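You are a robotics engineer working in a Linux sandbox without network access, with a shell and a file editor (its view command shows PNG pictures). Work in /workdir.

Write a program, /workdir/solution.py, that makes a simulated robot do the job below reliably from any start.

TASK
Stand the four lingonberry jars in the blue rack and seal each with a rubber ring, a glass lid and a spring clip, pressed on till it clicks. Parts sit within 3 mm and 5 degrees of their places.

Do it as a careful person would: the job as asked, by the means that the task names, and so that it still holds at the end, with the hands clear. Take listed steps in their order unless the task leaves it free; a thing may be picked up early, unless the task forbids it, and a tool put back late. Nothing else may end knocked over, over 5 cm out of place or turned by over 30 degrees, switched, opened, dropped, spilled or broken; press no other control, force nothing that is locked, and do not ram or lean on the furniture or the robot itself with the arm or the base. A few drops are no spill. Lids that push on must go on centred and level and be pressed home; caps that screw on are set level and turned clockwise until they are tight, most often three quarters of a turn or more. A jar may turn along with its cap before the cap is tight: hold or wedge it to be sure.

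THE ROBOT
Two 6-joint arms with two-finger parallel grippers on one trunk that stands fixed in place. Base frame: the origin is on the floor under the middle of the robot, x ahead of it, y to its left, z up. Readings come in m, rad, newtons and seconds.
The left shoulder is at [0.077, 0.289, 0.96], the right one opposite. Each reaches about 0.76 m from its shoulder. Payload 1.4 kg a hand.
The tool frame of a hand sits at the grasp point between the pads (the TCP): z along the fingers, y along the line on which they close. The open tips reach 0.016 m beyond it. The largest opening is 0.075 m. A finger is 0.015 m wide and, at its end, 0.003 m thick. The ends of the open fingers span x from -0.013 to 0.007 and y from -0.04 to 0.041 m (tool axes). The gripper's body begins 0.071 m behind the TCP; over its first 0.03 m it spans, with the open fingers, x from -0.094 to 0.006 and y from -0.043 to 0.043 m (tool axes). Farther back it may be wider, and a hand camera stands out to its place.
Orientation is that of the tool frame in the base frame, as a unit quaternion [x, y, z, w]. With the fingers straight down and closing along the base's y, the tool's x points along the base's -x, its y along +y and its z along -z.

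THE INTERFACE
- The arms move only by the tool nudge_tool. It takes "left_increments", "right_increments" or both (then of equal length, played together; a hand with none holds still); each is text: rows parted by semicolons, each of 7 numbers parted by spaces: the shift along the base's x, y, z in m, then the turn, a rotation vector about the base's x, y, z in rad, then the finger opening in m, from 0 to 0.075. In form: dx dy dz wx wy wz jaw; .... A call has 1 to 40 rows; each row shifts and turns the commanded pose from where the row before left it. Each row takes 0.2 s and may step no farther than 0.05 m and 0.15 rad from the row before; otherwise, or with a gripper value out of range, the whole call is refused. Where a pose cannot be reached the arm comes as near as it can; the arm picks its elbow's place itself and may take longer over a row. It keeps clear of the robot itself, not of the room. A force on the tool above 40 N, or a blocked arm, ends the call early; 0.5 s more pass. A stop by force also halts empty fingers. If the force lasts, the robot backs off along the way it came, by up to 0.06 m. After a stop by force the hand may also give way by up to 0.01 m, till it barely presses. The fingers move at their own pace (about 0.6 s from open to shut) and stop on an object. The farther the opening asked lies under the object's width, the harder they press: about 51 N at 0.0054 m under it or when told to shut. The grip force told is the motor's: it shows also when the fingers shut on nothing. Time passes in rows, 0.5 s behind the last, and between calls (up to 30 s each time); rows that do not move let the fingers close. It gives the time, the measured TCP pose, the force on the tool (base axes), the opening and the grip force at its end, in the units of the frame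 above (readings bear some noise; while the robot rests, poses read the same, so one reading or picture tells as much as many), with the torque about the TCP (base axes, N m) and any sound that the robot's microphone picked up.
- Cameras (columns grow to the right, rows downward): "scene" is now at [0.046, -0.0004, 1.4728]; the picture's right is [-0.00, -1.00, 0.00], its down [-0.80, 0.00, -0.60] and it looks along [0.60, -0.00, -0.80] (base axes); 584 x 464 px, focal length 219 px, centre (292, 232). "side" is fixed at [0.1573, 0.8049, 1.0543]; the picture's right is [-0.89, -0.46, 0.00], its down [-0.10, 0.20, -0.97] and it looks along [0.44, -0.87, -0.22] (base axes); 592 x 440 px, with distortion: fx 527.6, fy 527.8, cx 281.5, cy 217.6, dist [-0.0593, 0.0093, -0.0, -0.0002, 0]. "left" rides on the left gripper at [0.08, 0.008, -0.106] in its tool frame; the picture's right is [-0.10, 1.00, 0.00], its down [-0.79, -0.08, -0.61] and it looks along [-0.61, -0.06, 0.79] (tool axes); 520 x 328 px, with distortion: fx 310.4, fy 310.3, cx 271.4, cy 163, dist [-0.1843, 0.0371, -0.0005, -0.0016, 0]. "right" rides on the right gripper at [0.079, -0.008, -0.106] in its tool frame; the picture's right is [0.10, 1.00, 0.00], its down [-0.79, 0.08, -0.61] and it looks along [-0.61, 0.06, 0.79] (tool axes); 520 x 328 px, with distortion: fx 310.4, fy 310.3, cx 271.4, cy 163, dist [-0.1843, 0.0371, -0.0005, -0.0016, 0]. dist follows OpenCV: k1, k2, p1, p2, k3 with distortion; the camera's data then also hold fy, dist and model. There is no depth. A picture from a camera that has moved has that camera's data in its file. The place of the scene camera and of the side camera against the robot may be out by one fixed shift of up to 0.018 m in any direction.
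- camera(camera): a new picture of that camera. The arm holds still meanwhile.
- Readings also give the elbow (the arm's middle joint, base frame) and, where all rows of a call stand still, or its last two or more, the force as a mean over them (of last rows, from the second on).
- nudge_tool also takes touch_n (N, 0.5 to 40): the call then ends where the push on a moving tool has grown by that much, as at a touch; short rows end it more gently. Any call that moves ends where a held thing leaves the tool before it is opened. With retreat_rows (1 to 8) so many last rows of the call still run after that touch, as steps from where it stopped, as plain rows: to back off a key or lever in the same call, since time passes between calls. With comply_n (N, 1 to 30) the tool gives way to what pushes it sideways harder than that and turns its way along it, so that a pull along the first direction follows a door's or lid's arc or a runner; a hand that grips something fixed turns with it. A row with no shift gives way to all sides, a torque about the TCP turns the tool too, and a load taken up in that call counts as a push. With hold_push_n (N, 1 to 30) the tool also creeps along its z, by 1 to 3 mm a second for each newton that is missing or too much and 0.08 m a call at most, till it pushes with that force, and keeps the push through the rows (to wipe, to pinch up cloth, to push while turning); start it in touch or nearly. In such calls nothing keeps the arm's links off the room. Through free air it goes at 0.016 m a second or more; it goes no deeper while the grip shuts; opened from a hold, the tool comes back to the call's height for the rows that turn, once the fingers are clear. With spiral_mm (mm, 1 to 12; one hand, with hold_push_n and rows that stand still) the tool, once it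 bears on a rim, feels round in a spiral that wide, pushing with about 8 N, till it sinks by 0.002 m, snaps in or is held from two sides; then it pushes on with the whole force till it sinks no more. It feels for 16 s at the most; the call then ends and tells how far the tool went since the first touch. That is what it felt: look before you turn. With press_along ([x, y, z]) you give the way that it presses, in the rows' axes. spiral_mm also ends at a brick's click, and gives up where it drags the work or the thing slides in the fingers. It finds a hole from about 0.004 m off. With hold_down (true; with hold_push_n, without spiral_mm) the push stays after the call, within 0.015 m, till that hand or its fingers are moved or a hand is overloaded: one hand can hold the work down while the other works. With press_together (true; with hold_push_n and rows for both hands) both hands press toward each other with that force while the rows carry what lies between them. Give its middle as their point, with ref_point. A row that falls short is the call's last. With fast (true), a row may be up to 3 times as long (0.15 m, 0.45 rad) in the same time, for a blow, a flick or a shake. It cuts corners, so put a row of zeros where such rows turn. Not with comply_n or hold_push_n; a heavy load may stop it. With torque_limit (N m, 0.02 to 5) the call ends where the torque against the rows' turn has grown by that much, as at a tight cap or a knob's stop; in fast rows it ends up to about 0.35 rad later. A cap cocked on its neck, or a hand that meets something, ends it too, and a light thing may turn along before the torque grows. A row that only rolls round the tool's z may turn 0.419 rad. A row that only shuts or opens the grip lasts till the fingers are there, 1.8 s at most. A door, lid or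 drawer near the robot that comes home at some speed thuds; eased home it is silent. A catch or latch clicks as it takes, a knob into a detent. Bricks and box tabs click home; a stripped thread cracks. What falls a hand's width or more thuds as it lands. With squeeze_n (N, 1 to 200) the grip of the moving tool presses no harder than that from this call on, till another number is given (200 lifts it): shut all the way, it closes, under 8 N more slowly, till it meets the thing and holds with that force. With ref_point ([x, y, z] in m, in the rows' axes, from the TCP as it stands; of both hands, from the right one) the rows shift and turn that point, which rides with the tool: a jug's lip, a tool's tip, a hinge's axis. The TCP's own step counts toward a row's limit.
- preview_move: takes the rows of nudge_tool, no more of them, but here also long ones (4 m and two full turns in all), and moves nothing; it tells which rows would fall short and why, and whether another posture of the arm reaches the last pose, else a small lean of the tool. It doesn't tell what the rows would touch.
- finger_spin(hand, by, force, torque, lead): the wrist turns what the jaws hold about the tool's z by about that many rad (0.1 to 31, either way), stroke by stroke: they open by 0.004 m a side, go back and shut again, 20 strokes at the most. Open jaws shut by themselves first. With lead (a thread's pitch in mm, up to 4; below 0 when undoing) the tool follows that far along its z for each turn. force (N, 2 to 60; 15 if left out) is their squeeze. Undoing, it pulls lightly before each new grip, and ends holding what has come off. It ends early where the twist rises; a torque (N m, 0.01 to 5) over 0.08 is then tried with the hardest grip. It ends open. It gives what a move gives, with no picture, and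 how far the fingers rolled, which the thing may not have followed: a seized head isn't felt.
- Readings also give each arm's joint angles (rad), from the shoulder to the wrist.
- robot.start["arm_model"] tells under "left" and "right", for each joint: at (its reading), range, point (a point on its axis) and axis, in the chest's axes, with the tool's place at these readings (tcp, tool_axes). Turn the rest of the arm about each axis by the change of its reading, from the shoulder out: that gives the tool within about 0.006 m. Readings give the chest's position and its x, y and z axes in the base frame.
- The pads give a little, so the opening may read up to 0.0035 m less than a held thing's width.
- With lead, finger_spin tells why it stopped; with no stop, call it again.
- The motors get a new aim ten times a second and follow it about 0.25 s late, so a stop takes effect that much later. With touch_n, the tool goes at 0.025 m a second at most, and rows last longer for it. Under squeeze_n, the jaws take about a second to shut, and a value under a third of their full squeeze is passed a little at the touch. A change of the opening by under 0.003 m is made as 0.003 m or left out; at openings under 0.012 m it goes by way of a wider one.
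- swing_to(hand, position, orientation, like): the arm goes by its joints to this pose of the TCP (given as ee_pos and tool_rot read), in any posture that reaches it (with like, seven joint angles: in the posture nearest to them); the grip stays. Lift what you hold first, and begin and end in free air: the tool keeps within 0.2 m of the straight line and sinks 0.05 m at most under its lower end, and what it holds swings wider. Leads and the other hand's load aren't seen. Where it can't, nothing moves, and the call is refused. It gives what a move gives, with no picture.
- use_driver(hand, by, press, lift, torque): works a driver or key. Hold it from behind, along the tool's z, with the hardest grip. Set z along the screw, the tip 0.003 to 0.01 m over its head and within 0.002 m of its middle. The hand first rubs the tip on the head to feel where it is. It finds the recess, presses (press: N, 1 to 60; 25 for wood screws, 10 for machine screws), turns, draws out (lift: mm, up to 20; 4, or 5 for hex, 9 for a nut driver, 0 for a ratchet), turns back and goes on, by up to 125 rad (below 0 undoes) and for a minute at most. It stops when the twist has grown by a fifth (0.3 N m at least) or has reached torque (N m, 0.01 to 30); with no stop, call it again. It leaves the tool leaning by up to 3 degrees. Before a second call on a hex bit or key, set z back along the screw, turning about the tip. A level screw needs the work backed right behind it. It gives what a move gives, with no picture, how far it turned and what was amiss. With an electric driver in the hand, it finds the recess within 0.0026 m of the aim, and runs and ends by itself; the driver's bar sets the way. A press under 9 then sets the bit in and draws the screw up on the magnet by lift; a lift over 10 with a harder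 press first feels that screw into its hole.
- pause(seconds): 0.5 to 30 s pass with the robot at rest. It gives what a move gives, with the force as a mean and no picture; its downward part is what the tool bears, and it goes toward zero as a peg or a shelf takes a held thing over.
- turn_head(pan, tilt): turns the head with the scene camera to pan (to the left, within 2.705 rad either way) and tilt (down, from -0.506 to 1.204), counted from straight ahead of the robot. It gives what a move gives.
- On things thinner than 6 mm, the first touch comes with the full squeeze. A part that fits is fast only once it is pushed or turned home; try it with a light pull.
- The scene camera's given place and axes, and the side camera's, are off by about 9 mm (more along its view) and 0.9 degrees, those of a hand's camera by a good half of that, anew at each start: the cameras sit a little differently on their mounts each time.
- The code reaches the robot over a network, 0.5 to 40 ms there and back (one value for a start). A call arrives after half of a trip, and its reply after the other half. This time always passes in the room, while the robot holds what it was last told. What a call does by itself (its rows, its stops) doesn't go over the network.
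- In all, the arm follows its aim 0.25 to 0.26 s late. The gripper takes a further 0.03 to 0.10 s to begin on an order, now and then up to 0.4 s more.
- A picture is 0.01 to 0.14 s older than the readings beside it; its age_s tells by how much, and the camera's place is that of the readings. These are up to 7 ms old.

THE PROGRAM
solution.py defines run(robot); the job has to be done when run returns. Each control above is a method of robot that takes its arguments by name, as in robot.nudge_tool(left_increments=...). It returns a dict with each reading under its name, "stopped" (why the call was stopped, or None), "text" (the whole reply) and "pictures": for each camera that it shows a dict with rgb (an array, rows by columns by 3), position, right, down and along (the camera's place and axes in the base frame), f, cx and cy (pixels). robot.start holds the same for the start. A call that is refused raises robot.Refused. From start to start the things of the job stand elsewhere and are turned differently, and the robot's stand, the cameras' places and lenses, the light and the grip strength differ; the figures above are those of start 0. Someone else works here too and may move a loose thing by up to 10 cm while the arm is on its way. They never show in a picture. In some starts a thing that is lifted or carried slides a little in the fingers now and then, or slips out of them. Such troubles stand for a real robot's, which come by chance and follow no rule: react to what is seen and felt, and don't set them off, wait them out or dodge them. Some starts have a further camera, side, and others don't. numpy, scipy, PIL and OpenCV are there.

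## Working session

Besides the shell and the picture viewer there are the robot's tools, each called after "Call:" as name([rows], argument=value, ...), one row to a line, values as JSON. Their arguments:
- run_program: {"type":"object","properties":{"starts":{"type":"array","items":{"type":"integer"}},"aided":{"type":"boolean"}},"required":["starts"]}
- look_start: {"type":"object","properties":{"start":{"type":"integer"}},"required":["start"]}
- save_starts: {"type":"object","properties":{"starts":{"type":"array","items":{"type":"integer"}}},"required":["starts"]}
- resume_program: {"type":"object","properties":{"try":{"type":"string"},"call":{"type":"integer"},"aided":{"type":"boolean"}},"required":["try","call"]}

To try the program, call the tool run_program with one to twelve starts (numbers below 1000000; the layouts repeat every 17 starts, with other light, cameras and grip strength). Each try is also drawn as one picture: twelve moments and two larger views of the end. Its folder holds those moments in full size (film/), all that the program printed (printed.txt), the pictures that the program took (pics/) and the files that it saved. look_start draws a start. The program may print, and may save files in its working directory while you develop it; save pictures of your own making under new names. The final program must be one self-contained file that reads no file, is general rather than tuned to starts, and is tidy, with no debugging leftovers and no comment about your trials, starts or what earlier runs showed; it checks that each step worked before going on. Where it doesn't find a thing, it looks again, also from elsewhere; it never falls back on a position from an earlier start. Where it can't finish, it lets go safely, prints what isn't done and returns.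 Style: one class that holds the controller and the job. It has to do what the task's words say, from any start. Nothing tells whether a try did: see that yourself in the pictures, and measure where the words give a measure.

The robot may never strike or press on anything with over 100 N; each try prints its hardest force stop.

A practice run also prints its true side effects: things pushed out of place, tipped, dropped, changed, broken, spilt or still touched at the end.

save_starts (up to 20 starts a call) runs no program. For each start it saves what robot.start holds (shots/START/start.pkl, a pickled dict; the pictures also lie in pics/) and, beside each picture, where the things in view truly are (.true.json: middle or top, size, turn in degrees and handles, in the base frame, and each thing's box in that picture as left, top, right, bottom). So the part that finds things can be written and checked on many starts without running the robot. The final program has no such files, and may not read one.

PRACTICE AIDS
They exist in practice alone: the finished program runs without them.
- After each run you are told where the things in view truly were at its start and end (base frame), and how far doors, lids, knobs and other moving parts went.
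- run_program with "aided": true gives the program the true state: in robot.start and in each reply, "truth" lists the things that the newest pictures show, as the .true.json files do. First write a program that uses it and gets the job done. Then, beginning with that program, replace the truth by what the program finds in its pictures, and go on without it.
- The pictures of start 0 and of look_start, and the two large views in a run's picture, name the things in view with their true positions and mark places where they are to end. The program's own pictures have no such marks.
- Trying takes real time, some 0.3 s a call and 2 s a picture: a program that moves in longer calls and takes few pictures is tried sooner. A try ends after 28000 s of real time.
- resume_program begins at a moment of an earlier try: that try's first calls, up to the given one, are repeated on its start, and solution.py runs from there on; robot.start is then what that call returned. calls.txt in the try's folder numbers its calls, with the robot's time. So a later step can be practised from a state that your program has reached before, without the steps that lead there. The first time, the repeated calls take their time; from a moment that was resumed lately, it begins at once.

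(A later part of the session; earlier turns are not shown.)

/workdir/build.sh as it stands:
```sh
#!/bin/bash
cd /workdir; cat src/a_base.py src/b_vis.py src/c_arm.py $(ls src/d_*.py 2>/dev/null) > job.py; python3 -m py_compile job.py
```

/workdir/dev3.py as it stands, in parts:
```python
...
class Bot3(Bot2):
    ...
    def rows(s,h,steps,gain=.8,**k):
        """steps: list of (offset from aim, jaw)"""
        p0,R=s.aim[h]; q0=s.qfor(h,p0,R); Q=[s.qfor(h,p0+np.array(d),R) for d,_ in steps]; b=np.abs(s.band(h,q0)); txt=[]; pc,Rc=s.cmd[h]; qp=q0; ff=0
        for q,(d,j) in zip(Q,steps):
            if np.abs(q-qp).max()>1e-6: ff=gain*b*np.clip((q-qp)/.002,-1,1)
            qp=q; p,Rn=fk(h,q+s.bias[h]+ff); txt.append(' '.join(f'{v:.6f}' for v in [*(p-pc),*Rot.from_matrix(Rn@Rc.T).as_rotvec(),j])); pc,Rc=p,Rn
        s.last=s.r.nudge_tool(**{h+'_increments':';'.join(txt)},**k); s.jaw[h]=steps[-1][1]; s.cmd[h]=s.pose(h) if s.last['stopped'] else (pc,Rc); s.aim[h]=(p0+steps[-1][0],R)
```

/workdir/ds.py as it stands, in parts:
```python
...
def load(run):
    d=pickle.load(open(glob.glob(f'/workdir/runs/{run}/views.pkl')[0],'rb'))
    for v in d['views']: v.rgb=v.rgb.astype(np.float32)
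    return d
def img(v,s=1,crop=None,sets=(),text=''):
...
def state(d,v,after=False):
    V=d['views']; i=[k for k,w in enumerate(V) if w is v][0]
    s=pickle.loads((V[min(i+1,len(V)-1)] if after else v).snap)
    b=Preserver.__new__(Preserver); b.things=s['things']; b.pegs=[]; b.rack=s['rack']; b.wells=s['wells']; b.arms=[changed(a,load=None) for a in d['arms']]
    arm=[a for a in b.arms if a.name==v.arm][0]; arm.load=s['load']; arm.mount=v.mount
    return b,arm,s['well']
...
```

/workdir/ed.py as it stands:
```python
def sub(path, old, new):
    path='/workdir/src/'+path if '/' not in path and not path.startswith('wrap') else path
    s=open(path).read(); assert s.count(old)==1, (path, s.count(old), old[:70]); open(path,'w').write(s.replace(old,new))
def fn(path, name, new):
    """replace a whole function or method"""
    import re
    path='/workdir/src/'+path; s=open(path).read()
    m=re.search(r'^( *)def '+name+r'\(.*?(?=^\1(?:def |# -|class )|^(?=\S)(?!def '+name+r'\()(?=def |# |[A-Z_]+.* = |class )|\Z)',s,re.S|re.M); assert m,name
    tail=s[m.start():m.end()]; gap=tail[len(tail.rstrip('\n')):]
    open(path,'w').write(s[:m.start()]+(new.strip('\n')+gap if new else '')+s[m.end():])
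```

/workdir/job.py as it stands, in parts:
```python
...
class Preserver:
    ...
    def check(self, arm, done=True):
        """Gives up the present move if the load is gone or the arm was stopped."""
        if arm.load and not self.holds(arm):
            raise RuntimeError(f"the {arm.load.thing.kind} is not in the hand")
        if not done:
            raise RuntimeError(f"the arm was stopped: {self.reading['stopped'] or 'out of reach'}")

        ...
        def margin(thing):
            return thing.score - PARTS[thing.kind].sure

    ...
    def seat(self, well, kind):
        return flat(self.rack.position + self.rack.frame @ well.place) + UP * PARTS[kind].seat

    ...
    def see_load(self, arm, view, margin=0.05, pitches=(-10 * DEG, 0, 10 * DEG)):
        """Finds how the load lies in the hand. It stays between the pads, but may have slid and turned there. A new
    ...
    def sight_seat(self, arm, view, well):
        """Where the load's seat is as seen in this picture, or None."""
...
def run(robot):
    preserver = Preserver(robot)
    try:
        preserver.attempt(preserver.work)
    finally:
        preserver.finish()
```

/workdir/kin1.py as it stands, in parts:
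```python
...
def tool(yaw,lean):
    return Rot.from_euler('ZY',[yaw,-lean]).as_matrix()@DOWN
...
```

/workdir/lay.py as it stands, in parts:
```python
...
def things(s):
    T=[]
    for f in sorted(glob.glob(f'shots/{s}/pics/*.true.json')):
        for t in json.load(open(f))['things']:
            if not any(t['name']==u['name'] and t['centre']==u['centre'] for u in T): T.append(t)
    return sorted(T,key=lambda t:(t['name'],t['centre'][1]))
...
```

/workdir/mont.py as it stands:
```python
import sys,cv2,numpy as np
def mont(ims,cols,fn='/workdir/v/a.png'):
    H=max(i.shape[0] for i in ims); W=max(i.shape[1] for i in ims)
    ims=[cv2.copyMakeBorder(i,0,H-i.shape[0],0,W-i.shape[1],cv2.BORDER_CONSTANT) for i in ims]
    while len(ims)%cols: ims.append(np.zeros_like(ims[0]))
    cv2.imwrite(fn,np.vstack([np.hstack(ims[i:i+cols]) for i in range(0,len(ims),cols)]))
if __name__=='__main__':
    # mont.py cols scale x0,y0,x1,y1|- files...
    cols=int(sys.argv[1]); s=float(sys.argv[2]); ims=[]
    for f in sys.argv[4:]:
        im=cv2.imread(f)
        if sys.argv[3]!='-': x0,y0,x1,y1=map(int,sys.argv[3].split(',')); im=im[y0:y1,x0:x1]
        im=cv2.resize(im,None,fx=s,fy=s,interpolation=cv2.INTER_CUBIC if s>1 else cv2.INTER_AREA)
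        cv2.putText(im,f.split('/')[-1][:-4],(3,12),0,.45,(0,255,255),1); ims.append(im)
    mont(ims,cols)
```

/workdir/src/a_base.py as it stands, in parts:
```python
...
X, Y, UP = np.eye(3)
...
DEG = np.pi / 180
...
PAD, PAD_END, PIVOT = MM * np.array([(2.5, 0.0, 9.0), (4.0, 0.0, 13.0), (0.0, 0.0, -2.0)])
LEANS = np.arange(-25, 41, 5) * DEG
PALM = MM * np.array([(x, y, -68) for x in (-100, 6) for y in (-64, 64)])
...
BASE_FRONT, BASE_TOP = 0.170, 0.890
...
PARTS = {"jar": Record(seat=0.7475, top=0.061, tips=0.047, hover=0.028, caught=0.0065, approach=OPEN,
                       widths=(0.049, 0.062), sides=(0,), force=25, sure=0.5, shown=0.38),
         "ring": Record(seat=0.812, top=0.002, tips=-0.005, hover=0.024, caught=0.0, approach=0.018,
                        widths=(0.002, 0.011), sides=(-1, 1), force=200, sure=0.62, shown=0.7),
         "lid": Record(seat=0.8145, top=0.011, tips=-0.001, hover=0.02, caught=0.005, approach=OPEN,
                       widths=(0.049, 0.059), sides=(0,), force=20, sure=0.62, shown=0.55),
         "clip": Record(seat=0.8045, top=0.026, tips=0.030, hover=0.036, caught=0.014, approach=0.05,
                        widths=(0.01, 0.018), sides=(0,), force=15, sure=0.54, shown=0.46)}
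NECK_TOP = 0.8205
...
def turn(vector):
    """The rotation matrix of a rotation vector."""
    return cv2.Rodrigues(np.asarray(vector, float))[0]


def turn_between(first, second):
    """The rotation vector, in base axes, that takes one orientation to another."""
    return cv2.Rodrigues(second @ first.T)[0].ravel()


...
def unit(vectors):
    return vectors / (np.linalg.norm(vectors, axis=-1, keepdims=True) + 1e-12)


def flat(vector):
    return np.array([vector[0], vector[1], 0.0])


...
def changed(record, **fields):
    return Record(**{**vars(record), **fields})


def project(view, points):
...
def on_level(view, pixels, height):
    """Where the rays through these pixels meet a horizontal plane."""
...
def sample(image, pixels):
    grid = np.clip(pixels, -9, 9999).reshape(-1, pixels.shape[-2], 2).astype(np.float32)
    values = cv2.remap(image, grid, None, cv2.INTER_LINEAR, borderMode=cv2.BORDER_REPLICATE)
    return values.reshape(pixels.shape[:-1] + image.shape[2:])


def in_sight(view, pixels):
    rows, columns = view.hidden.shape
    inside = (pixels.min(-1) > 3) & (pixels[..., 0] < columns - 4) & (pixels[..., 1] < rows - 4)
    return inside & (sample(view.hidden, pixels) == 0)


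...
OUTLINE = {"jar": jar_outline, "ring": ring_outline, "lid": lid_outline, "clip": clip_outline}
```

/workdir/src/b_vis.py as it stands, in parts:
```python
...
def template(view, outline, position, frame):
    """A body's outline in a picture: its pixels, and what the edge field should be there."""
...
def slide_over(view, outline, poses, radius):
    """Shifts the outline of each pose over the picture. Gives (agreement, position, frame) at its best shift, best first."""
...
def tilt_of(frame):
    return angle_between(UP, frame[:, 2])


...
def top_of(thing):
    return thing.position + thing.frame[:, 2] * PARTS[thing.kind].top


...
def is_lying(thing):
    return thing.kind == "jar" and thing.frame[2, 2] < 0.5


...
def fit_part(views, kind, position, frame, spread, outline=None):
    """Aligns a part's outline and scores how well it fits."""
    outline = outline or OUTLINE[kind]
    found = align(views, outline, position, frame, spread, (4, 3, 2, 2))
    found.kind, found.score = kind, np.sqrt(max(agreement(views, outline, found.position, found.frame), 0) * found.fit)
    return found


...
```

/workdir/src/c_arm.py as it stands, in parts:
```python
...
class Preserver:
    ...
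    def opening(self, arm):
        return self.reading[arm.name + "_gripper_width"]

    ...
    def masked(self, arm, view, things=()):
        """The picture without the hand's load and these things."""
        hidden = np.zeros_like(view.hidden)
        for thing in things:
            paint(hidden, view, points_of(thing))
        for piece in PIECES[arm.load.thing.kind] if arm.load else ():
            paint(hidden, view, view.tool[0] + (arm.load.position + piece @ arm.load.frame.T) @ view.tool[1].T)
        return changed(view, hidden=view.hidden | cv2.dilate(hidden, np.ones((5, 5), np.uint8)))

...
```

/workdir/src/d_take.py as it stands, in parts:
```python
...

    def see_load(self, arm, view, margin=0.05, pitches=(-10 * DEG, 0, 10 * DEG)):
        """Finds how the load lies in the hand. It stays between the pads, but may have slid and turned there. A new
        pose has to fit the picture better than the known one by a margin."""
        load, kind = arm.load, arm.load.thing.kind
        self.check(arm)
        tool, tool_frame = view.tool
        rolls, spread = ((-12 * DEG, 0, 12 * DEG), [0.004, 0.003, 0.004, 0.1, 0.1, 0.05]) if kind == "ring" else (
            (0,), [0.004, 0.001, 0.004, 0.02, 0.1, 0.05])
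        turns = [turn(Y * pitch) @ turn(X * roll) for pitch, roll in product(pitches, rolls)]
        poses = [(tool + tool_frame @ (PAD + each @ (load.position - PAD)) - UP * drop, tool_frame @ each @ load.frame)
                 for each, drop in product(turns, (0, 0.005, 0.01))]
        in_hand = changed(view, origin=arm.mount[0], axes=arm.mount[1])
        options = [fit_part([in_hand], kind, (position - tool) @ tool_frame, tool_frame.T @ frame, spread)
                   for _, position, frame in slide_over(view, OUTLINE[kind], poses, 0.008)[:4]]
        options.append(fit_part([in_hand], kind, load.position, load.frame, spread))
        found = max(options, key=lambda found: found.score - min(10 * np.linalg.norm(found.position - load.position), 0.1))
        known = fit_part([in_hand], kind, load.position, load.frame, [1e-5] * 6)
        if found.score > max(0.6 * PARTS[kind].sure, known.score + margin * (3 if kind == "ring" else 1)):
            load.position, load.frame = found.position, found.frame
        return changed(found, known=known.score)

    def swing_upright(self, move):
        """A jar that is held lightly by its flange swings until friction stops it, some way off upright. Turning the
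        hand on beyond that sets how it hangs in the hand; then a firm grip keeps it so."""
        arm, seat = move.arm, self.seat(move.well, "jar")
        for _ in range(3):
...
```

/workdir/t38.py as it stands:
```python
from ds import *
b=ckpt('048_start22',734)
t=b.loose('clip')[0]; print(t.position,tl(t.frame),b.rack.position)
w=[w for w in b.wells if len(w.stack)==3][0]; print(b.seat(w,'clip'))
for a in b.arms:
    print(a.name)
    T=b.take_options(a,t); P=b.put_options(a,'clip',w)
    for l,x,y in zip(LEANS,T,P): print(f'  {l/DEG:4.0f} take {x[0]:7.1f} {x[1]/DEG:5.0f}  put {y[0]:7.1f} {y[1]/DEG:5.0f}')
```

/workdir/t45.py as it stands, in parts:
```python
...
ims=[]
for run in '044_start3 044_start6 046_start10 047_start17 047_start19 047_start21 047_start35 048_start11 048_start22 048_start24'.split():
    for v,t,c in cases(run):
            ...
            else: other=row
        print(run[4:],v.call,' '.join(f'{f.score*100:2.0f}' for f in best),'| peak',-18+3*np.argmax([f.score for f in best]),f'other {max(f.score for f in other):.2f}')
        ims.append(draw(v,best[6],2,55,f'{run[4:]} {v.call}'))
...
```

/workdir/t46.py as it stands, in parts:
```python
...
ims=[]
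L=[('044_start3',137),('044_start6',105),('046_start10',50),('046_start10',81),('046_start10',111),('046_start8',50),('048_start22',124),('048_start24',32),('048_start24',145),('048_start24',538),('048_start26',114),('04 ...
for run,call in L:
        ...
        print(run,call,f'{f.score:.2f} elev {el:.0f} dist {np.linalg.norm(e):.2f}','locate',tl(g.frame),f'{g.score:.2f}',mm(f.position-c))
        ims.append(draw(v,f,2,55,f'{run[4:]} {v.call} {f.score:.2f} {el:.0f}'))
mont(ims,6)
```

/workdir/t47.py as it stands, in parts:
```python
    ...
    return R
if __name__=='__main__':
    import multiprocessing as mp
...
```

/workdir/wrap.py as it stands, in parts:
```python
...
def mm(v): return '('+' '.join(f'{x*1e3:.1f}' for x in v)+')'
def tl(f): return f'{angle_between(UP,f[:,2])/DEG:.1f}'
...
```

View /workdir/v/a.png

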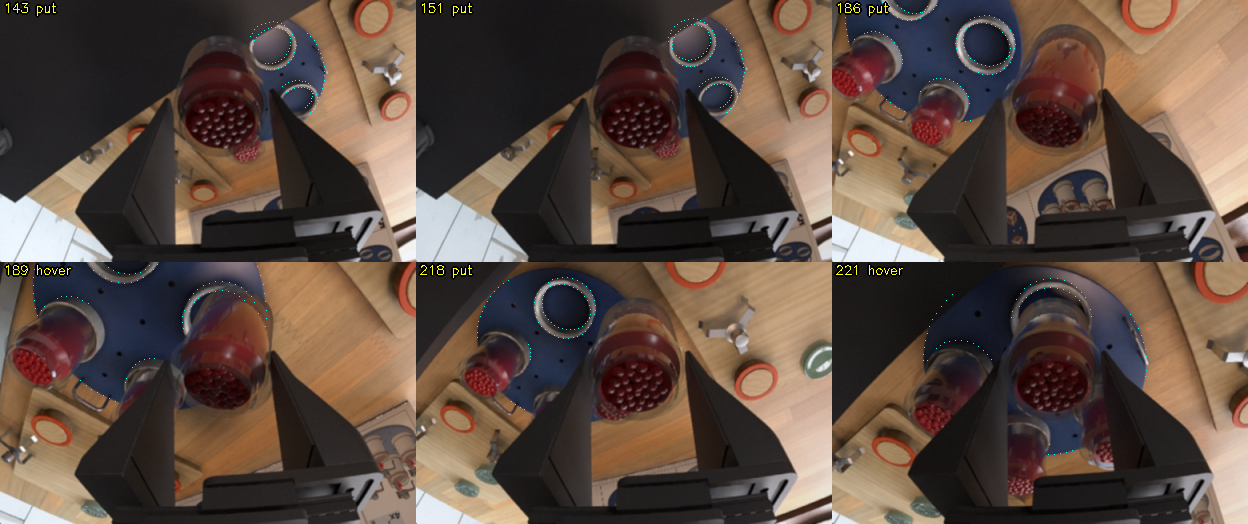

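```bash
cd /workdir && cat > t49.py <<'E'
from ds import *
d=load('048_start22'); ims=[]
for v in d['views']:
    if v.call in (143,218,221,737,148,235,342,345):
        sets=[]
        for (x,z),col in(((.17,.89),(0,255,255)),((.155,.89),(255,255,0)),((.17,.85),(0,0,255))):
            P=np.array([(x,y,z) for y in np.arange(-.5,.5,.008)]); P=P[unit(P-v.origin)@v.axes[:,2]>.6]
            if len(P): sets.append((project(v,P),col))
        ims.append(img(v,1,None,sets,f'{v.call} {v.origin.round(3)}'))
mont(ims,2)
E
python3 t49.py
```

```text
(no output)
```

View /workdir/v/a.png

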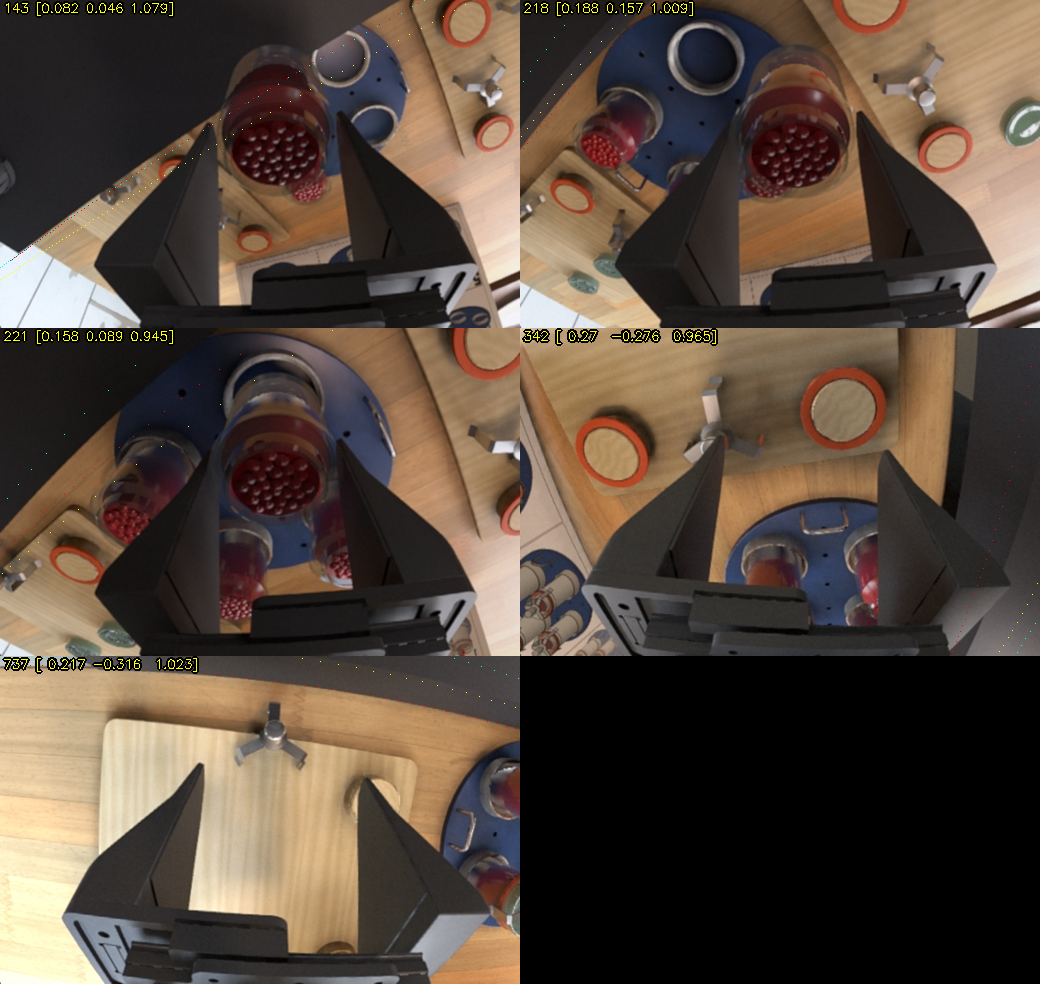

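```bash
cd /workdir && cat > t50.py <<'E'
from ds import *
for run in('048_start22','048_start12','047_start35'):
  d=load(run); rows=[]
  for v in d['views']:
    if v.call<62 or v.origin[0]>.15 or v.origin[2]<.93: continue
    xs=np.arange(.10,.21,.001); got=[]
    for y in np.arange(-.3,.3,.02):
        P=np.stack([xs,np.full_like(xs,y),np.full_like(xs,.88)],1)
        if (unit(P-v.origin)@v.axes[:,2]).min()<.65: continue
        px=project(v,P)
        if not in_sight(v,px).all(): continue
        g=np.log(sample(v.rgb,px).max(1)+10); k=np.argmax(g[3:]-g[:-3])
        if g[k+3]-g[k]>.5: got.append(xs[k]+.0015)
    if len(got)>2: rows.append((v.call,v.origin[0],v.origin[2],np.median(got),np.std(got)))
  A=np.array(rows)
  if len(A)<3: continue
  s=(A[:,3]-A[:,1])/(A[:,2]-.88)
  k=np.polyfit(s,A[:,3],1); print(run,len(A),'slope range',s.min().round(2),s.max().round(2),'x',k[1].round(4),'z',(.88+k[0]).round(4),'res',np.std(A[:,3]-np.polyval(k,s)).round(4))
E
python3 t50.py
```

```text
048_start22 3 slope range 0.33 0.37 x 0.0916 z 1.0558 res 0.0013
```

```bash
cd /workdir && sed -i "s/for run in('048_start22','048_start12','047_start35'):/allr=[]\nfor run in('048_start22','048_start12','047_start35','047_start21','048_start11','046_start8','047_start19'):/; s/v.call<62 or v.origin\[0\]>.15/v.call<62 or v.origin[0]>.165/; s/xs=np.arange(.10,.21,.001)/xs=np.arange(.13,.18,.001)/; s/  A=np.array(rows)/  allr+=rows; print(run,[(r[0],round((r[3]-r[1])\/(r[2]-.88),2),round(r[3],4)) for r in rows][:8]); continue/" t50.py && python3 t50.py | sed 's/np.float64//g'
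```

```text
048_start22 [(143, (0.37), (0.1555)), (151, (0.36), (0.1545)), (159, (0.35), (0.155)), (600, (0.09), (0.1635)), (702, (0.2), (0.1575))]
048_start12 []
047_start35 []
047_start21 []
048_start11 []
046_start8 []
047_start19 []
```

```bash
cd /workdir && python3 - <<'E'
from ed import *
sub('c_arm.py','''        """The picture without the hand's load and these things."""
        hidden = np.zeros_like(view.hidden)
''','''        """The picture without the robot's base plate, the hand's load and these things."""
        rows, columns = view.hidden.shape
        grid = np.dstack(np.meshgrid(np.arange(4, columns, 8), np.arange(4, rows, 8)))
        plate = on_level(view, grid, min(BASE_TOP - 0.03, view.origin[2]))[..., 0] < BASE_FRONT
        hidden = cv2.resize(plate.astype(np.uint8), (columns, rows), interpolation=cv2.INTER_NEAREST)
''')
sub('a_base.py','LEANS = np.arange(-25, 41, 5) * DEG','LEANS = np.arange(-40, 56, 5) * DEG')
E
./build.sh; python3 t38.py | awk '$3<60 && $6<60 || /left|right/'; cat > t51.py <<'E'
from ds import *
def work(run):
    d=load(run); R=[]; log=open(f'runs/{run}/out.txt').read().split('\n')
    for v in d['views']:
        if v.tag not in('hover','put'): continue
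        b,arm,well=state(d,v)
        if not arm.load or arm.load.thing.kind!='jar': continue
        if v.tag=='put' and v.tool[0][2]>.87: continue
        b.reading={arm.name+'_gripper_width':v.opening}
        f=b.see_load(arm,v); seat=b.sight_seat(arm,v,well)
        if seat is None: seat=b.seat(well,'jar'); tag='norack'
        else: tag=''
        fr=v.tool[1]@arm.load.frame; foot=v.tool[0]+v.tool[1]@arm.load.position; c=foot+fr[:,2]*.0365
        rk=[t for t in v.truth if 'rack' in t['name']]
        if not rk: continue
        rk=rk[0]; y=turn_between(np.eye(3),b.rack.frame)[2]-rk['yaw']*DEG; y=(y+np.pi/4)%(np.pi/2)-np.pi/4; Rm=turn(UP*y)
        W=lambda p: Rm@(np.array(p)-flat(rk['centre']))+flat(seat-b.rack.frame@well.place)
        j=min([t for t in v.truth if 'jar' in t['name']],key=lambda t:np.linalg.norm(W(t['centre'])-c))
        e=c-W(j['centre']); out=unit(flat(c-v.origin))
        nxt=[l for l in log if ' lower ' in l and int(l[1:].split()[0])>v.call][0]
        R.append(f"{run[4:]:8} {v.call:3d} n{sum(len(w.stack) for w in b.wells)} {arm.name[0]} est-true along {e@out*1e3:5.1f} side {e@np.cross(UP,out)*1e3:5.1f} z {e[2]*1e3:5.1f} tilt est {tl(fr):>4} true {j['tilt']:2d} pitch {np.arctan2(-arm.load.frame[0,2],-arm.load.frame[2,2])/DEG:3.0f} sc {f.score:.2f} {tag} {nxt.split('lower')[1].replace('load off seat','')}")
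    return R
if __name__=='__main__':
    import multiprocessing as mp
    runs=sorted(os.path.basename(r) for r in glob.glob(sys.argv[1]))
    for r in sum(mp.Pool(2).map(work,runs,1),[]): print(r)
E
python3 t51.py 'runs/04[78]_*'
```

```text
[ 0.1999 -0.2993  0.748 ] 10.7 [ 0.2659 -0.0045  0.746 ]
[ 0.2137 -0.0522  0.8045]
left
right
   -40 take     0.4     0  put     2.5   -62
   -35 take     0.4     0  put     2.5   -62
   -30 take     2.8     0  put     2.7   -62
start17   69 n0 r est-true along   3.5 side  -2.8 z   0.6 tilt est  1.8 true  9 pitch  34 sc 0.50 norack  True  (2.6 0.9 2.1)
start17  101 n1 r est-true along  -0.8 side   0.0 z   0.5 tilt est  0.2 true  2 pitch  19 sc 0.55   True  (0.2 0.2 -0.3)
start17  131 n2 l est-true along  -0.1 side  -2.5 z   3.6 tilt est  3.7 true  1 pitch  29 sc 0.58 norack  True  (2.6 -4.2 0.8)
start17  168 n3 l est-true along  10.4 side  -2.8 z  -5.7 tilt est  5.4 true  9 pitch  38 sc 0.47 norack  True  (6.1 -5.7 -1.2)
start19   67 n0 r est-true along  -1.1 side   0.0 z   0.3 tilt est  0.3 true  1 pitch  15 sc 0.65   True  (0.3 0.6 -0.3)
start19  108 n1 r est-true along  -0.4 side   0.8 z   1.7 tilt est  0.1 true  1 pitch  10 sc 0.71   True  (-0.8 0.0 -0.1)
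start19  137 n2 l est-true along   2.9 side  -2.0 z  -5.8 tilt est  0.3 true  1 pitch  20 sc 0.46   True  (0.2 -1.9 -4.7)
start19  161 n3 l est-true along  -1.1 side  -0.4 z  -0.2 tilt est  0.1 true  1 pitch   9 sc 0.61   True  (0.1 -0.3 -0.4)
start21   64 n0 r est-true along  -2.2 side   0.3 z  -0.1 tilt est  0.7 true  1 pitch   7 sc 0.69   False  (4.9 3.3 13.4)
start21   71 n0 r est-true along  -2.2 side  -0.5 z  -0.3 tilt est  0.3 true  1 pitch   7 sc 0.70   True  (-0.7 -1.0 -0.4)
start21   96 n1 r est-true along  -1.5 side   0.8 z  -0.6 tilt est  0.2 true  1 pitch  10 sc 0.68   True  (-0.5 0.6 -0.4)
start21  134 n2 l est-true along   0.2 side  -0.2 z   1.4 tilt est  6.2 true  3 pitch  31 sc 0.62   True  (1.3 -0.7 1.4)
start21  159 n3 l est-true along  -1.7 side  -0.1 z   1.7 tilt est  0.9 true  0 pitch  -0 sc 0.73   True  (-1.0 -0.6 0.6)
start35   63 n0 r est-true along  -0.7 side   0.2 z   0.1 tilt est  0.1 true  1 pitch   9 sc 0.65   True  (0.7 -0.3 -0.3)
start35   88 n1 r est-true along  -1.2 side  -0.8 z   0.4 tilt est  0.2 true  1 pitch   9 sc 0.70   True  (-1.0 0.2 -0.2)
start35  118 n2 l est-true along  -0.7 side  -0.1 z   0.4 tilt est  0.4 true  1 pitch  10 sc 0.69   True  (0.1 0.2 0.4)
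start35  144 n3 l est-true along  -0.9 side  -0.4 z   0.4 tilt est  0.4 true  1 pitch  10 sc 0.71   True  (-1.0 -0.4 0.1)
start11   67 n0 r est-true along  -0.2 side  -0.4 z  -0.9 tilt est  0.1 true  1 pitch  10 sc 0.65   False  (7.2 2.6 12.2)
start11   74 n0 r est-true along  -0.4 side   0.3 z  -0.3 tilt est  0.3 true  0 pitch  10 sc 0.62   True  (0.4 -0.7 -1.0)
start11   99 n1 r est-true along  -0.6 side  -0.7 z  -0.5 tilt est  0.1 true  0 pitch  -0 sc 0.63   True  (0.1 0.7 -0.4)
start11  124 n2 l est-true along  -0.6 side  -1.0 z   1.4 tilt est  0.2 true  1 pitch   0 sc 0.69   True  (-0.1 -0.3 0.3)
start11  152 n3 l est-true along   0.5 side   0.4 z  -1.3 tilt est  0.3 true  2 pitch  13 sc 0.55   True  (2.4 -1.3 -1.1)
start12   67 n0 l est-true along  -0.6 side   0.2 z   1.1 tilt est  0.3 true  0 pitch  15 sc 0.64   False  (8.4 -8.5 13.4)
start12   75 n0 l est-true along  -1.0 side   1.0 z   1.8 tilt est  0.1 true  0 pitch  15 sc 0.62   True  (0.9 0.3 -0.2)
start12  100 n1 l est-true along  -0.3 side  -0.9 z   1.1 tilt est  0.2 true  1 pitch   5 sc 0.70   True  (0.6 -0.1 0.8)
start12  128 n2 r est-true along  -0.2 side  -0.7 z  -0.2 tilt est  0.1 true  1 pitch  14 sc 0.66   True  (-0.7 -0.5 -0.2)
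start12  152 n3 r est-true along  -0.5 side  -1.0 z   1.5 tilt est  0.2 true  1 pitch  -2 sc 0.63   True  (0.9 0.8 -0.2)
start22   88 n0 r est-true along  -0.5 side  -0.8 z  -0.2 tilt est  0.3 true  1 pitch  38 sc 0.60   True  (1.4 1.1 -0.3)
start22  113 n1 r est-true along  -1.7 side  -1.3 z   0.4 tilt est  0.1 true  1 pitch   0 sc 0.65   True  (-1.0 0.6 -0.7)
start22  189 n2 l est-true along  10.7 side  -3.8 z  -8.7 tilt est  0.1 true 14 pitch   1 sc 0.45   True  (6.9 -9.2 1.1)
start22  221 n3 l est-true along  -0.7 side   0.1 z   0.7 tilt est  0.3 true  1 pitch  -0 sc 0.71   True  (-0.8 -0.7 0.3)
start24   60 n0 r est-true along  -0.4 side  -0.0 z   0.3 tilt est  0.6 true  1 pitch  15 sc 0.63   True  (0.4 0.5 0.0)
start24   86 n1 r est-true along  -0.0 side   0.0 z   0.1 tilt est  0.2 true  1 pitch  29 sc 0.55   True  (1.6 -0.3 -0.2)
start24  112 n2 l est-true along  -1.1 side   0.1 z   1.9 tilt est  0.2 true  1 pitch  10 sc 0.69   True  (-0.1 -0.9 0.4)
start26   75 n0 r est-true along  -0.9 side  -0.1 z   1.6 tilt est  0.3 true  1 pitch   9 sc 0.55   True  (-0.7 -0.4 -1.1)
start26  103 n1 r est-true along  -2.2 side  -2.2 z   2.2 tilt est  0.1 true  7 pitch  38 sc 0.55 norack  True  (4.3 0.6 4.2)
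start26  133 n2 l est-true along   0.1 side  -0.1 z   1.8 tilt est  0.3 true  0 pitch  30 sc 0.56   False  (4.8 -5.9 13.5)
start26  141 n2 l est-true along   0.4 side   0.4 z   0.8 tilt est  0.2 true  0 pitch  30 sc 0.61   True  (1.7 -0.4 0.8)
start26  168 n3 l est-true along   0.7 side  -0.1 z   1.1 tilt est  0.3 true  0 pitch  15 sc 0.61   True  (0.4 -0.9 2.3)
start30   78 n0 l est-true along  -1.6 side   0.7 z   0.4 tilt est  0.2 true  1 pitch  15 sc 0.69   True  (-0.8 0.7 0.4)
start30  108 n1 l est-true along  -0.6 side   0.1 z   0.8 tilt est  0.1 true  1 pitch  -1 sc 0.67   True  (-0.1 -1.5 0.2)
start30  138 n2 r est-true along  -0.8 side   0.6 z   0.8 tilt est  2.1 true  3 pitch  24 sc 0.56   True  (-0.4 1.3 0.2)
start30  165 n3 r est-true along  -1.0 side   0.6 z   2.2 tilt est  0.6 true  0 pitch   4 sc 0.64   True  (-1.6 0.1 0.8)
```

```bash
cd /workdir && sed -n '66,78p' runs/048_start11/calls.txt | cut -c1-200; sed -n '/step 1 jar/,/step 2 jar/p' runs/048_start11/out.txt | cut -c1-140;  sed -n '/step 1 jar/,/step 2 jar/p' runs/048_start12/out.txt | cut -c1-140; sed -n '/step 1 jar/,/step 2 jar/p' runs/047_start21/out.txt | cut -c1-140
```

```text
66 111.6 s nudge_tool
67 111.6 s camera
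68 114.2 s nudge_tool
69 116.5 s nudge_tool
70 118.8 s nudge_tool
71 121.6 s nudge_tool
72 122.7 s nudge_tool
73 125.0 s nudge_tool
74 125.0 s camera
75 127.5 s nudge_tool
76 129.9 s nudge_tool
77 132.2 s nudge_tool
78 134.9 s nudge_tool
[51 84s] === step 1 jar known 5 plan 1.2s right [ 0.475 -0.464  0.743] tilt 3.0 cost 0.3 lean 10 yaw -22 side 0
[54 92s]  seen [ 0.4778 -0.4615  0.7497] tilt 0.6 score 0.79 ([0.485, -0.449, 0.786], 0)
[56 95s]  again (0.2 0.2 0.0)
[57 99s]  in err (-1.2 0.4 3.0)
[61 102s]  load (11.2 -0.5 67.0) d (-0.2 -0.5 0.7) pitch 9.7 roll 0.7 score 0.76/0.68 w 0.0573
[64 107s]  load (11.2 -0.5 67.0) d (0.1 -0.1 -0.2) pitch 9.8 roll 0.7 score 0.63/0.64 w 0.0573
[64 107s]  rack ('(-1.0 -0.9 -1.0)', 0.88, 198)
[67 112s]  load (11.2 -0.5 67.0) d (0.0 0.0 -0.7) pitch 8.9 roll 0.5 score 0.65/0.61 w 0.0573
[67 112s]  rack ('(0.7 1.4 -0.2)', 0.85, 144)
[71 122s]  lower False load off seat (7.2 2.6 12.2)
[74 125s]  load (11.2 -0.5 67.0) d (-0.5 0.1 -0.3) pitch 9.1 roll 0.6 score 0.62/0.60 w 0.0573
[74 125s]  rack ('(-0.3 0.8 -0.0)', 0.86, 148)
[78 135s]  lower True load off seat (0.4 -0.7 -1.0)
[83 141s]  jar ('(0.9 -1.0 -0.8)', 0.68)
[83 141s]  EXAMINE jar seated tilt 0.0 0.79 (0.0 0.0 -0.1) truth (0.784, 0, '(0.0 0.0)')
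[83 141s] === step 2 jar known 4 plan 1.0s right [ 0.249 -0.439  0.749] tilt 0.8 cost 0.5 lean 0 yaw -36 side 0
[50 79s] === step 1 jar known 4 plan 0.8s left [0.471 0.308 0.746] tilt 2.1 cost 0.4 lean 15 yaw 1 side 0
[53 88s]  seen [0.4717 0.3049 0.7494] tilt 0.1 score 0.74 ([0.46, 0.33, 0.786], 0)
[55 91s]  again (1.4 0.0 0.0)
[56 95s]  in err (0.1 -1.4 1.3)
[60 98s]  load (16.7 -0.1 66.0) d (-0.5 -0.1 2.2) pitch 15.2 roll -0.1 score 0.73/0.61 w 0.0573
[63 103s]  load (16.7 -0.1 66.0) d (0.3 0.1 -0.5) pitch 15.2 roll -0.2 score 0.62/0.62 w 0.0573
[63 103s]  rack ('(-0.2 -4.5 -0.3)', 0.94, 275)
[67 110s]  load (16.7 -0.1 66.0) d (0.2 -0.1 -0.4) pitch 15.1 roll 0.1 score 0.60/0.58 w 0.0573
[67 110s]  rack ('(1.0 -1.2 0.9)', 0.88, 171)
[71 120s]  lower False load off seat (8.4 -8.5 13.4)
[75 125s]  load (16.7 -0.1 66.0) d (-0.4 -0.1 -0.2) pitch 14.5 roll 0.0 score 0.57/0.58 w 0.0573
[75 125s]  rack ('(0.3 -0.6 1.4)', 0.88, 171)
[79 135s]  lower True load off seat (0.9 0.3 -0.2)
[84 141s]  jar ('(-1.6 3.3 0.1)', 0.69)
[84 141s]  EXAMINE jar seated tilt 0.0 0.74 (-0.0 -0.0 1.1) truth (0.784, 0, '(0.0 0.0)')
[84 141s] === step 2 jar known 3 plan 0.6s left [0.286 0.359 0.749] tilt 1.2 cost 0.5 lean 5 yaw 45 side 0
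[47 71s] === step 1 jar known 4 plan 1.0s right [ 0.264 -0.498  0.747] tilt 1.7 cost 0.4 lean 5 yaw -59 side 0
[50 81s]  seen [ 0.2625 -0.4973  0.7499] tilt 0.6 score 0.74 ([0.269, -0.493, 0.786], 0)
[53 85s]  again (1.3 0.7 0.0)
[54 88s]  in err (0.4 0.6 0.7)
[58 92s]  load (10.6 -0.8 64.5) d (-1.2 -0.8 0.5) pitch 9.4 roll 0.7 score 0.75/0.67 w 0.0574
[61 99s]  load (13.1 -0.0 68.1) d (2.5 0.7 3.6) pitch 7.8 roll 0.1 score 0.59/0.23 w 0.0570
[61 99s]  rack ('(-0.7 -4.8 -1.3)', 0.88, 200)
[64 103s]  load (13.2 0.1 67.8) d (0.1 0.1 -0.3) pitch 7.2 roll -0.1 score 0.69/0.64 w 0.0570
[64 103s]  rack ('(-0.4 4.2 -0.1)', 0.89, 142)
[68 113s]  lower False load off seat (4.9 3.3 13.4)
[71 116s]  load (13.2 0.1 67.8) d (-0.7 0.0 -0.1) pitch 6.4 roll -0.1 score 0.70/0.68 w 0.0570
[71 116s]  rack ('(0.5 -0.6 -0.2)', 0.9, 141)
[75 127s]  lower True load off seat (-0.7 -1.0 -0.4)
[80 134s]  jar ('(0.3 -0.1 -0.5)', 0.7)
[80 134s]  EXAMINE jar seated tilt 0.0 0.74 (-0.0 -0.0 -0.2) truth (0.784, 0, '(0.0 0.0)')
[80 134s] === step 2 jar known 3 plan 0.8s right [ 0.371 -0.383  0.749] tilt 1.8 cost 0.3 lean 10 yaw -15 side 0
```

```bash
cd /workdir && cat > t52.py <<'E'
from ds import *
ims=[]
for run,calls in(('047_start17',(69,131,168)),('048_start26',(103,133)),('048_start22',(88,183,189)),('047_start19',(137,)),('047_start21',(134,)),('048_start30',(138,)),('048_start24',(86,))):
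  d=load(run)
  for v in d['views']:
    if v.call not in calls: continue
    b,arm,well=state(d,v); L=arm.load
    h=changed(v,origin=arm.mount[0],axes=arm.mount[1]); row=[]
    p0=np.arctan2(-L.frame[0,2],-L.frame[2,2])/DEG
    tool,tf=v.tool
    for dp in np.arange(-18,19,3):
        each=turn(Y*dp*DEG); c=L.position+L.frame[:,2]*.061
        poses=[(tool+tf@(c+each@(L.position-c))-UP*drop,tf@each@L.frame) for drop in(-.005,0,.005)]
        _,p,fr=slide_over(v,jar_outline,poses,.008)[0]
        row.append(fit_part([h],'jar',(p-tool)@tf,tf.T@fr,[.004,.001,.004,.02,.003,.05]))
    f=max(row,key=lambda f:f.score); j=min([t for t in v.truth if 'jar' in t['name']],key=lambda t:np.linalg.norm(t['centre']-tool))
    print(run[4:],v.call,f'p0 {p0:3.0f}',' '.join(f'{f.score*100:2.0f}' for f in row),'| peak',-18+3*np.argmax([f.score for f in row]),'tilt',tl(tf@f.frame),'true',j['tilt'],mm(f.position+f.frame[:,2]*.061))
    px,_=template(h,jar_outline,f.position,f.frame)
    ims.append(img(v,1.3,(170,0,370,230),[(px,(255,255,0))],f'{run[4:]} {v.call}'))
mont(ims,6)
E
python3 t52.py
```

```text
start17 69 p0  36 34 41 44 46 39 43 47 45 36 40 32 32 33 | peak 0 tilt 1.4 true 9 (3.6 -0.8 14.2)
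start17 131 p0  32 32 30 44 38 43 56 57 55 41 36 35 31 32 | peak 0 tilt 1.2 true 1 (-3.4 -0.6 12.7)
start17 168 p0  44 38 38 45 22 43 42 46 29 30 32 39 28 27 | peak 0 tilt 1.2 true 9 (-2.4 -7.5 19.2)
start26 103 p0  38 39 46 45 29 47 50 52 51 52 48 34 33 41 | peak 0 tilt 0.2 true 7 (-0.0 0.2 8.9)
start26 133 p0  30 40 22 43 45 34 46 62 57 53 53 48 26 27 | peak 0 tilt 0.2 true 0 (-1.9 0.3 6.2)
start22 88 p0  38 33 49 47 49 30 33 60 41 41 43 39 41 42 | peak 0 tilt 0.4 true 1 (2.1 -0.4 1.7)
start22 183 p0  10 39 45 45 52 48 47 43 44 38 39 35 36 25 | peak -9 tilt 9.1 true 14 (-4.4 0.6 10.6)
start22 189 p0   1 36 40 39 32 39 44 41 43 43 47 41 42 44 | peak 9 tilt 9.0 true 14 (-1.0 0.6 5.3)
start19 137 p0  20 36 40 37 45 41 42 63 54 45 45 35 31 35 | peak 0 tilt 0.9 true 1 (1.9 -0.1 0.7)
start21 134 p0  37 47 44 36 34 37 40 44 34 33 29 36 36 42 | peak -18 tilt 18.0 true 3 (9.9 0.9 1.9)
start30 138 p0  23 26 41 33 29 47 49 54 46 48 48 47 45 40 | peak 0 tilt 1.0 true 3 (-0.3 0.3 3.8)
start24 86 p0  30 30 27 39 48 47 41 46 37 34 41 22 30 31 | peak -9 tilt 8.4 true 1 (-2.4 -0.4 2.1)
```

View /workdir/v/a.png

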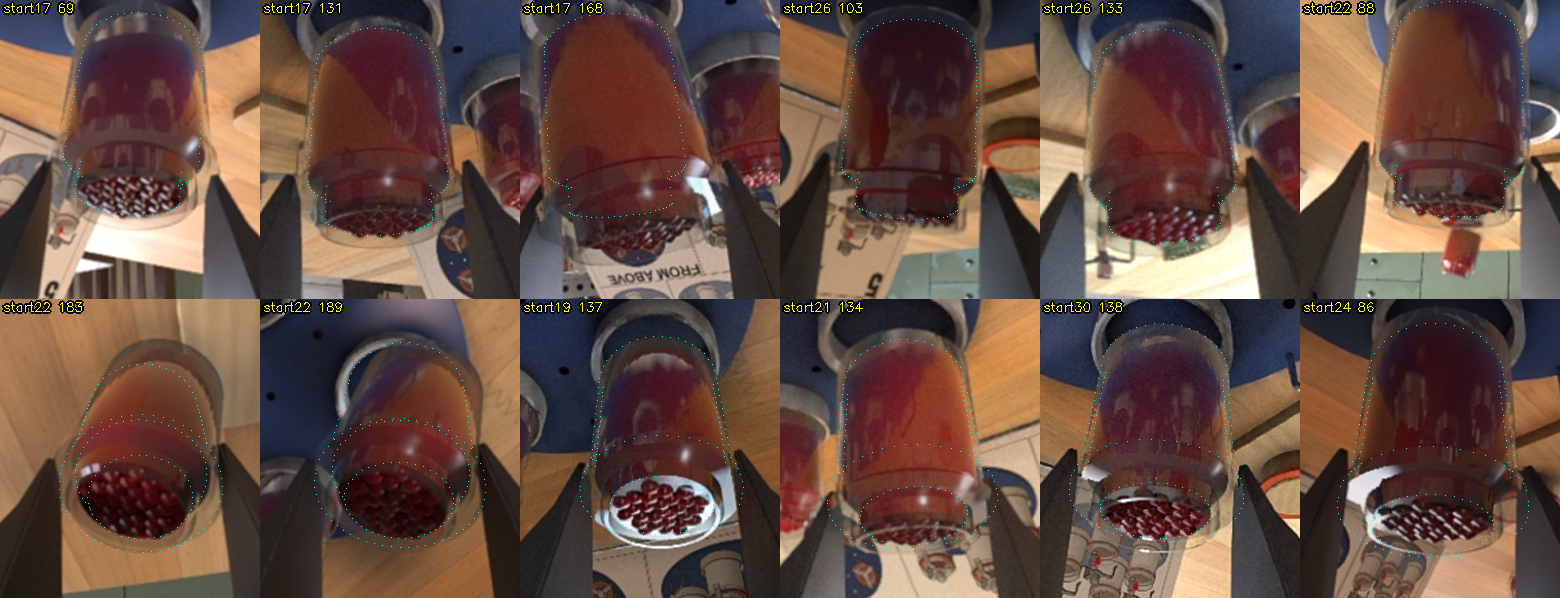

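```bash
cd /workdir && python3 - <<'E'
from ed import *
fn('d_take.py','see_load','''    def see_load(self, arm, view, margin=0.05, pitches=(-10 * DEG, 0, 10 * DEG)):
        """Finds how the load lies in the hand. It stays between the pads, but may have slid and turned there. A new
        pose has to fit the picture better than the known one by a margin."""
        def rating(found):
            aside = 0 if kind == "ring" else max(abs(top_of(found)[1]) - 0.002, 0)
            return found.score - min(10 * np.linalg.norm(top_of(found) - top_of(known)), 0.1) - 20 * aside

        load, kind = arm.load, arm.load.thing.kind
        self.check(arm)
        tool, tool_frame = view.tool
        rolls = np.array(PARTS[kind].rolls) * DEG
        spread = [0.004, 0.003, 0.004, rolls.max() / 3, 0.1, 0.05] if rolls.any() else [0.004, 0.001, 0.004, 0.02, 0.1, 0.05]
        turns = [turn(Y * pitch) @ turn(X * roll) for pitch, roll in product(pitches, rolls)]
        poses = [(tool + tool_frame @ (PAD + each @ (load.position - PAD)) - UP * drop, tool_frame @ each @ load.frame)
                 for each, drop in product(turns, (0, 0.005, 0.01))]
        in_hand = changed(view, origin=arm.mount[0], axes=arm.mount[1])
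        options = [fit_part([in_hand], kind, (position - tool) @ tool_frame, tool_frame.T @ frame, spread)
                   for _, position, frame in slide_over(view, OUTLINE[kind], poses, 0.008)[:2 + 2 * len(rolls)]]
        options.append(fit_part([in_hand], kind, load.position, load.frame, spread))
        known = fit_part([in_hand], kind, load.position, load.frame, [1e-5] * 6)
        found = max(options, key=rating)
        if found.score > max(0.6 * PARTS[kind].sure, known.score + margin * (3 if kind == "ring" else 1)):
            load.position, load.frame = found.position, found.frame
        return changed(found, known=known.score)
''')
sub('a_base.py','''sides=(0,), force=25,''','''sides=(0,), rolls=(-14, -7, 0, 7, 14), force=25,''')
sub('a_base.py','''sides=(-1, 1), force=200,''','''sides=(-1, 1), rolls=(-14, 0, 14), force=200,''')
sub('a_base.py','''sides=(0,), force=20,''','''sides=(0,), rolls=(0,), force=20,''')
sub('a_base.py','''sides=(0,), force=15,''','''sides=(0,), rolls=(0,), force=15,''')
E
./build.sh; cat > t53.py <<'E'
from ds import *
def work(run):
    d=load(run); R=[]; V=d['views']; cur=None
    for i,v in enumerate(V):
        b,arm,well=state(d,v)
        if not arm.load or arm.load.thing.kind!='jar' or v.tag not in('held','put','hover'): continue
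        b.reading={arm.name+'_gripper_width':v.opening}
        ly=is_lying(arm.load.thing)
        if v.tag=='held':
            first=V[i-1].tag!='held'
            if not first: arm.load.position,arm.load.frame=cur
            t0=time.process_time()
            if ly and V[i+1].tag=='held' and V[i+2].tag=='held': f=b.see_load(arm,v,0,np.arange(-112,113,7)*DEG)
            elif ly and V[i+1].tag=='held': f=b.see_load(arm,v,0,np.arange(-42,43,7)*DEG)
            else: f=b.see_load(arm,v,0)
            cur=arm.load.position,arm.load.frame; continue
        arm.load.position,arm.load.frame=cur; f=b.see_load(arm,v); cur=arm.load.position,arm.load.frame
        if v.tag!='hover': continue
        seat=b.sight_seat(arm,v,well)
        if seat is None: seat=b.seat(well,'jar'); tag='norack'
        else: tag=''
        fr=v.tool[1]@arm.load.frame; foot=v.tool[0]+v.tool[1]@arm.load.position; c=foot+fr[:,2]*.0365
        rk=[t for t in v.truth if 'rack' in t['name']]
        if not rk: continue
        rk=rk[0]; y=turn_between(np.eye(3),b.rack.frame)[2]-rk['yaw']*DEG; y=(y+np.pi/4)%(np.pi/2)-np.pi/4; Rm=turn(UP*y)
        W=lambda p: Rm@(np.array(p)-flat(rk['centre']))+flat(seat-b.rack.frame@well.place)
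        j=min([t for t in v.truth if 'jar' in t['name']],key=lambda t:np.linalg.norm(W(t['centre'])-c))
        e=c-W(j['centre']); out=unit(flat(c-v.origin))
        R.append((np.hypot(*e[:2])*1e3,abs(tilt_of(fr)/DEG-j['tilt']),f"{run[4:]:8} {v.call:3d} {'ly' if ly else '  '} est-true along {e@out*1e3:5.1f} side {e@np.cross(UP,out)*1e3:5.1f} z {e[2]*1e3:5.1f} tilt est {tl(fr):>4} true {j['tilt']:2d} pitch {np.arctan2(-arm.load.frame[0,2],-arm.load.frame[2,2])/DEG:3.0f} roll {arm.load.frame[1,2]/DEG:3.0f} sc {f.score:.2f} {tag}"))
    return R
if __name__=='__main__':
    import multiprocessing as mp
    runs=sorted(os.path.basename(r) for r in glob.glob(sys.argv[1]))
    R=sum(mp.Pool(2).map(work,runs,1),[])
    for r in R:
        if r[0]>2 or r[1]>2 or ' ly ' in r[2]: print(r[2])
    print(len(R),'median',np.median([r[:2] for r in R],0))
E
time python3 t53.py 'runs/04[678]_*'
```

```text
start10   69 ly est-true along   0.6 side   0.2 z   0.1 tilt est  1.3 true  2 pitch  25 roll  -0 sc 0.55 
start10   98    est-true along   7.7 side   0.8 z   1.6 tilt est  9.7 true  1 pitch  24 roll   0 sc 0.48 norack
start8   121    est-true along  -7.1 side  -0.1 z   1.6 tilt est  0.4 true  2 pitch   9 roll  -1 sc 0.65 norack
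start17   69    est-true along   1.5 side  -2.7 z   1.0 tilt est  6.8 true  9 pitch  29 roll   1 sc 0.49 norack
start17  131    est-true along   0.0 side  -2.6 z   3.4 tilt est  3.4 true  1 pitch  29 roll  -1 sc 0.58 norack
start17  168 ly est-true along   8.3 side  -0.2 z  -3.9 tilt est  7.5 true  9 pitch  43 roll  11 sc 0.50 norack
start19  137    est-true along   9.8 side   1.0 z  -3.2 tilt est  7.9 true  1 pitch  19 roll   6 sc 0.56 
start21  134 ly est-true along   1.4 side  -0.3 z   0.5 tilt est  6.0 true  3 pitch  31 roll   0 sc 0.62 
start35  118 ly est-true along   1.0 side  -0.2 z  -0.9 tilt est  3.2 true  1 pitch  13 roll  -1 sc 0.59 
start11  152 ly est-true along   0.4 side   0.4 z  -1.2 tilt est  0.2 true  2 pitch  13 roll  -8 sc 0.59 
start22   88 ly est-true along  -0.5 side  -0.6 z  -0.2 tilt est  0.1 true  1 pitch  38 roll  -0 sc 0.60 
start22  113    est-true along  -1.7 side  -1.3 z   0.4 tilt est  0.1 true  1 pitch   0 roll   0 sc 0.65 
start26  103    est-true along  -2.0 side  -2.2 z   2.1 tilt est  1.5 true  7 pitch  40 roll  -0 sc 0.56 norack
47 median [1.1598 0.8223]
real	0m46.801s
user	1m21.968s
sys	0m5.000s
```

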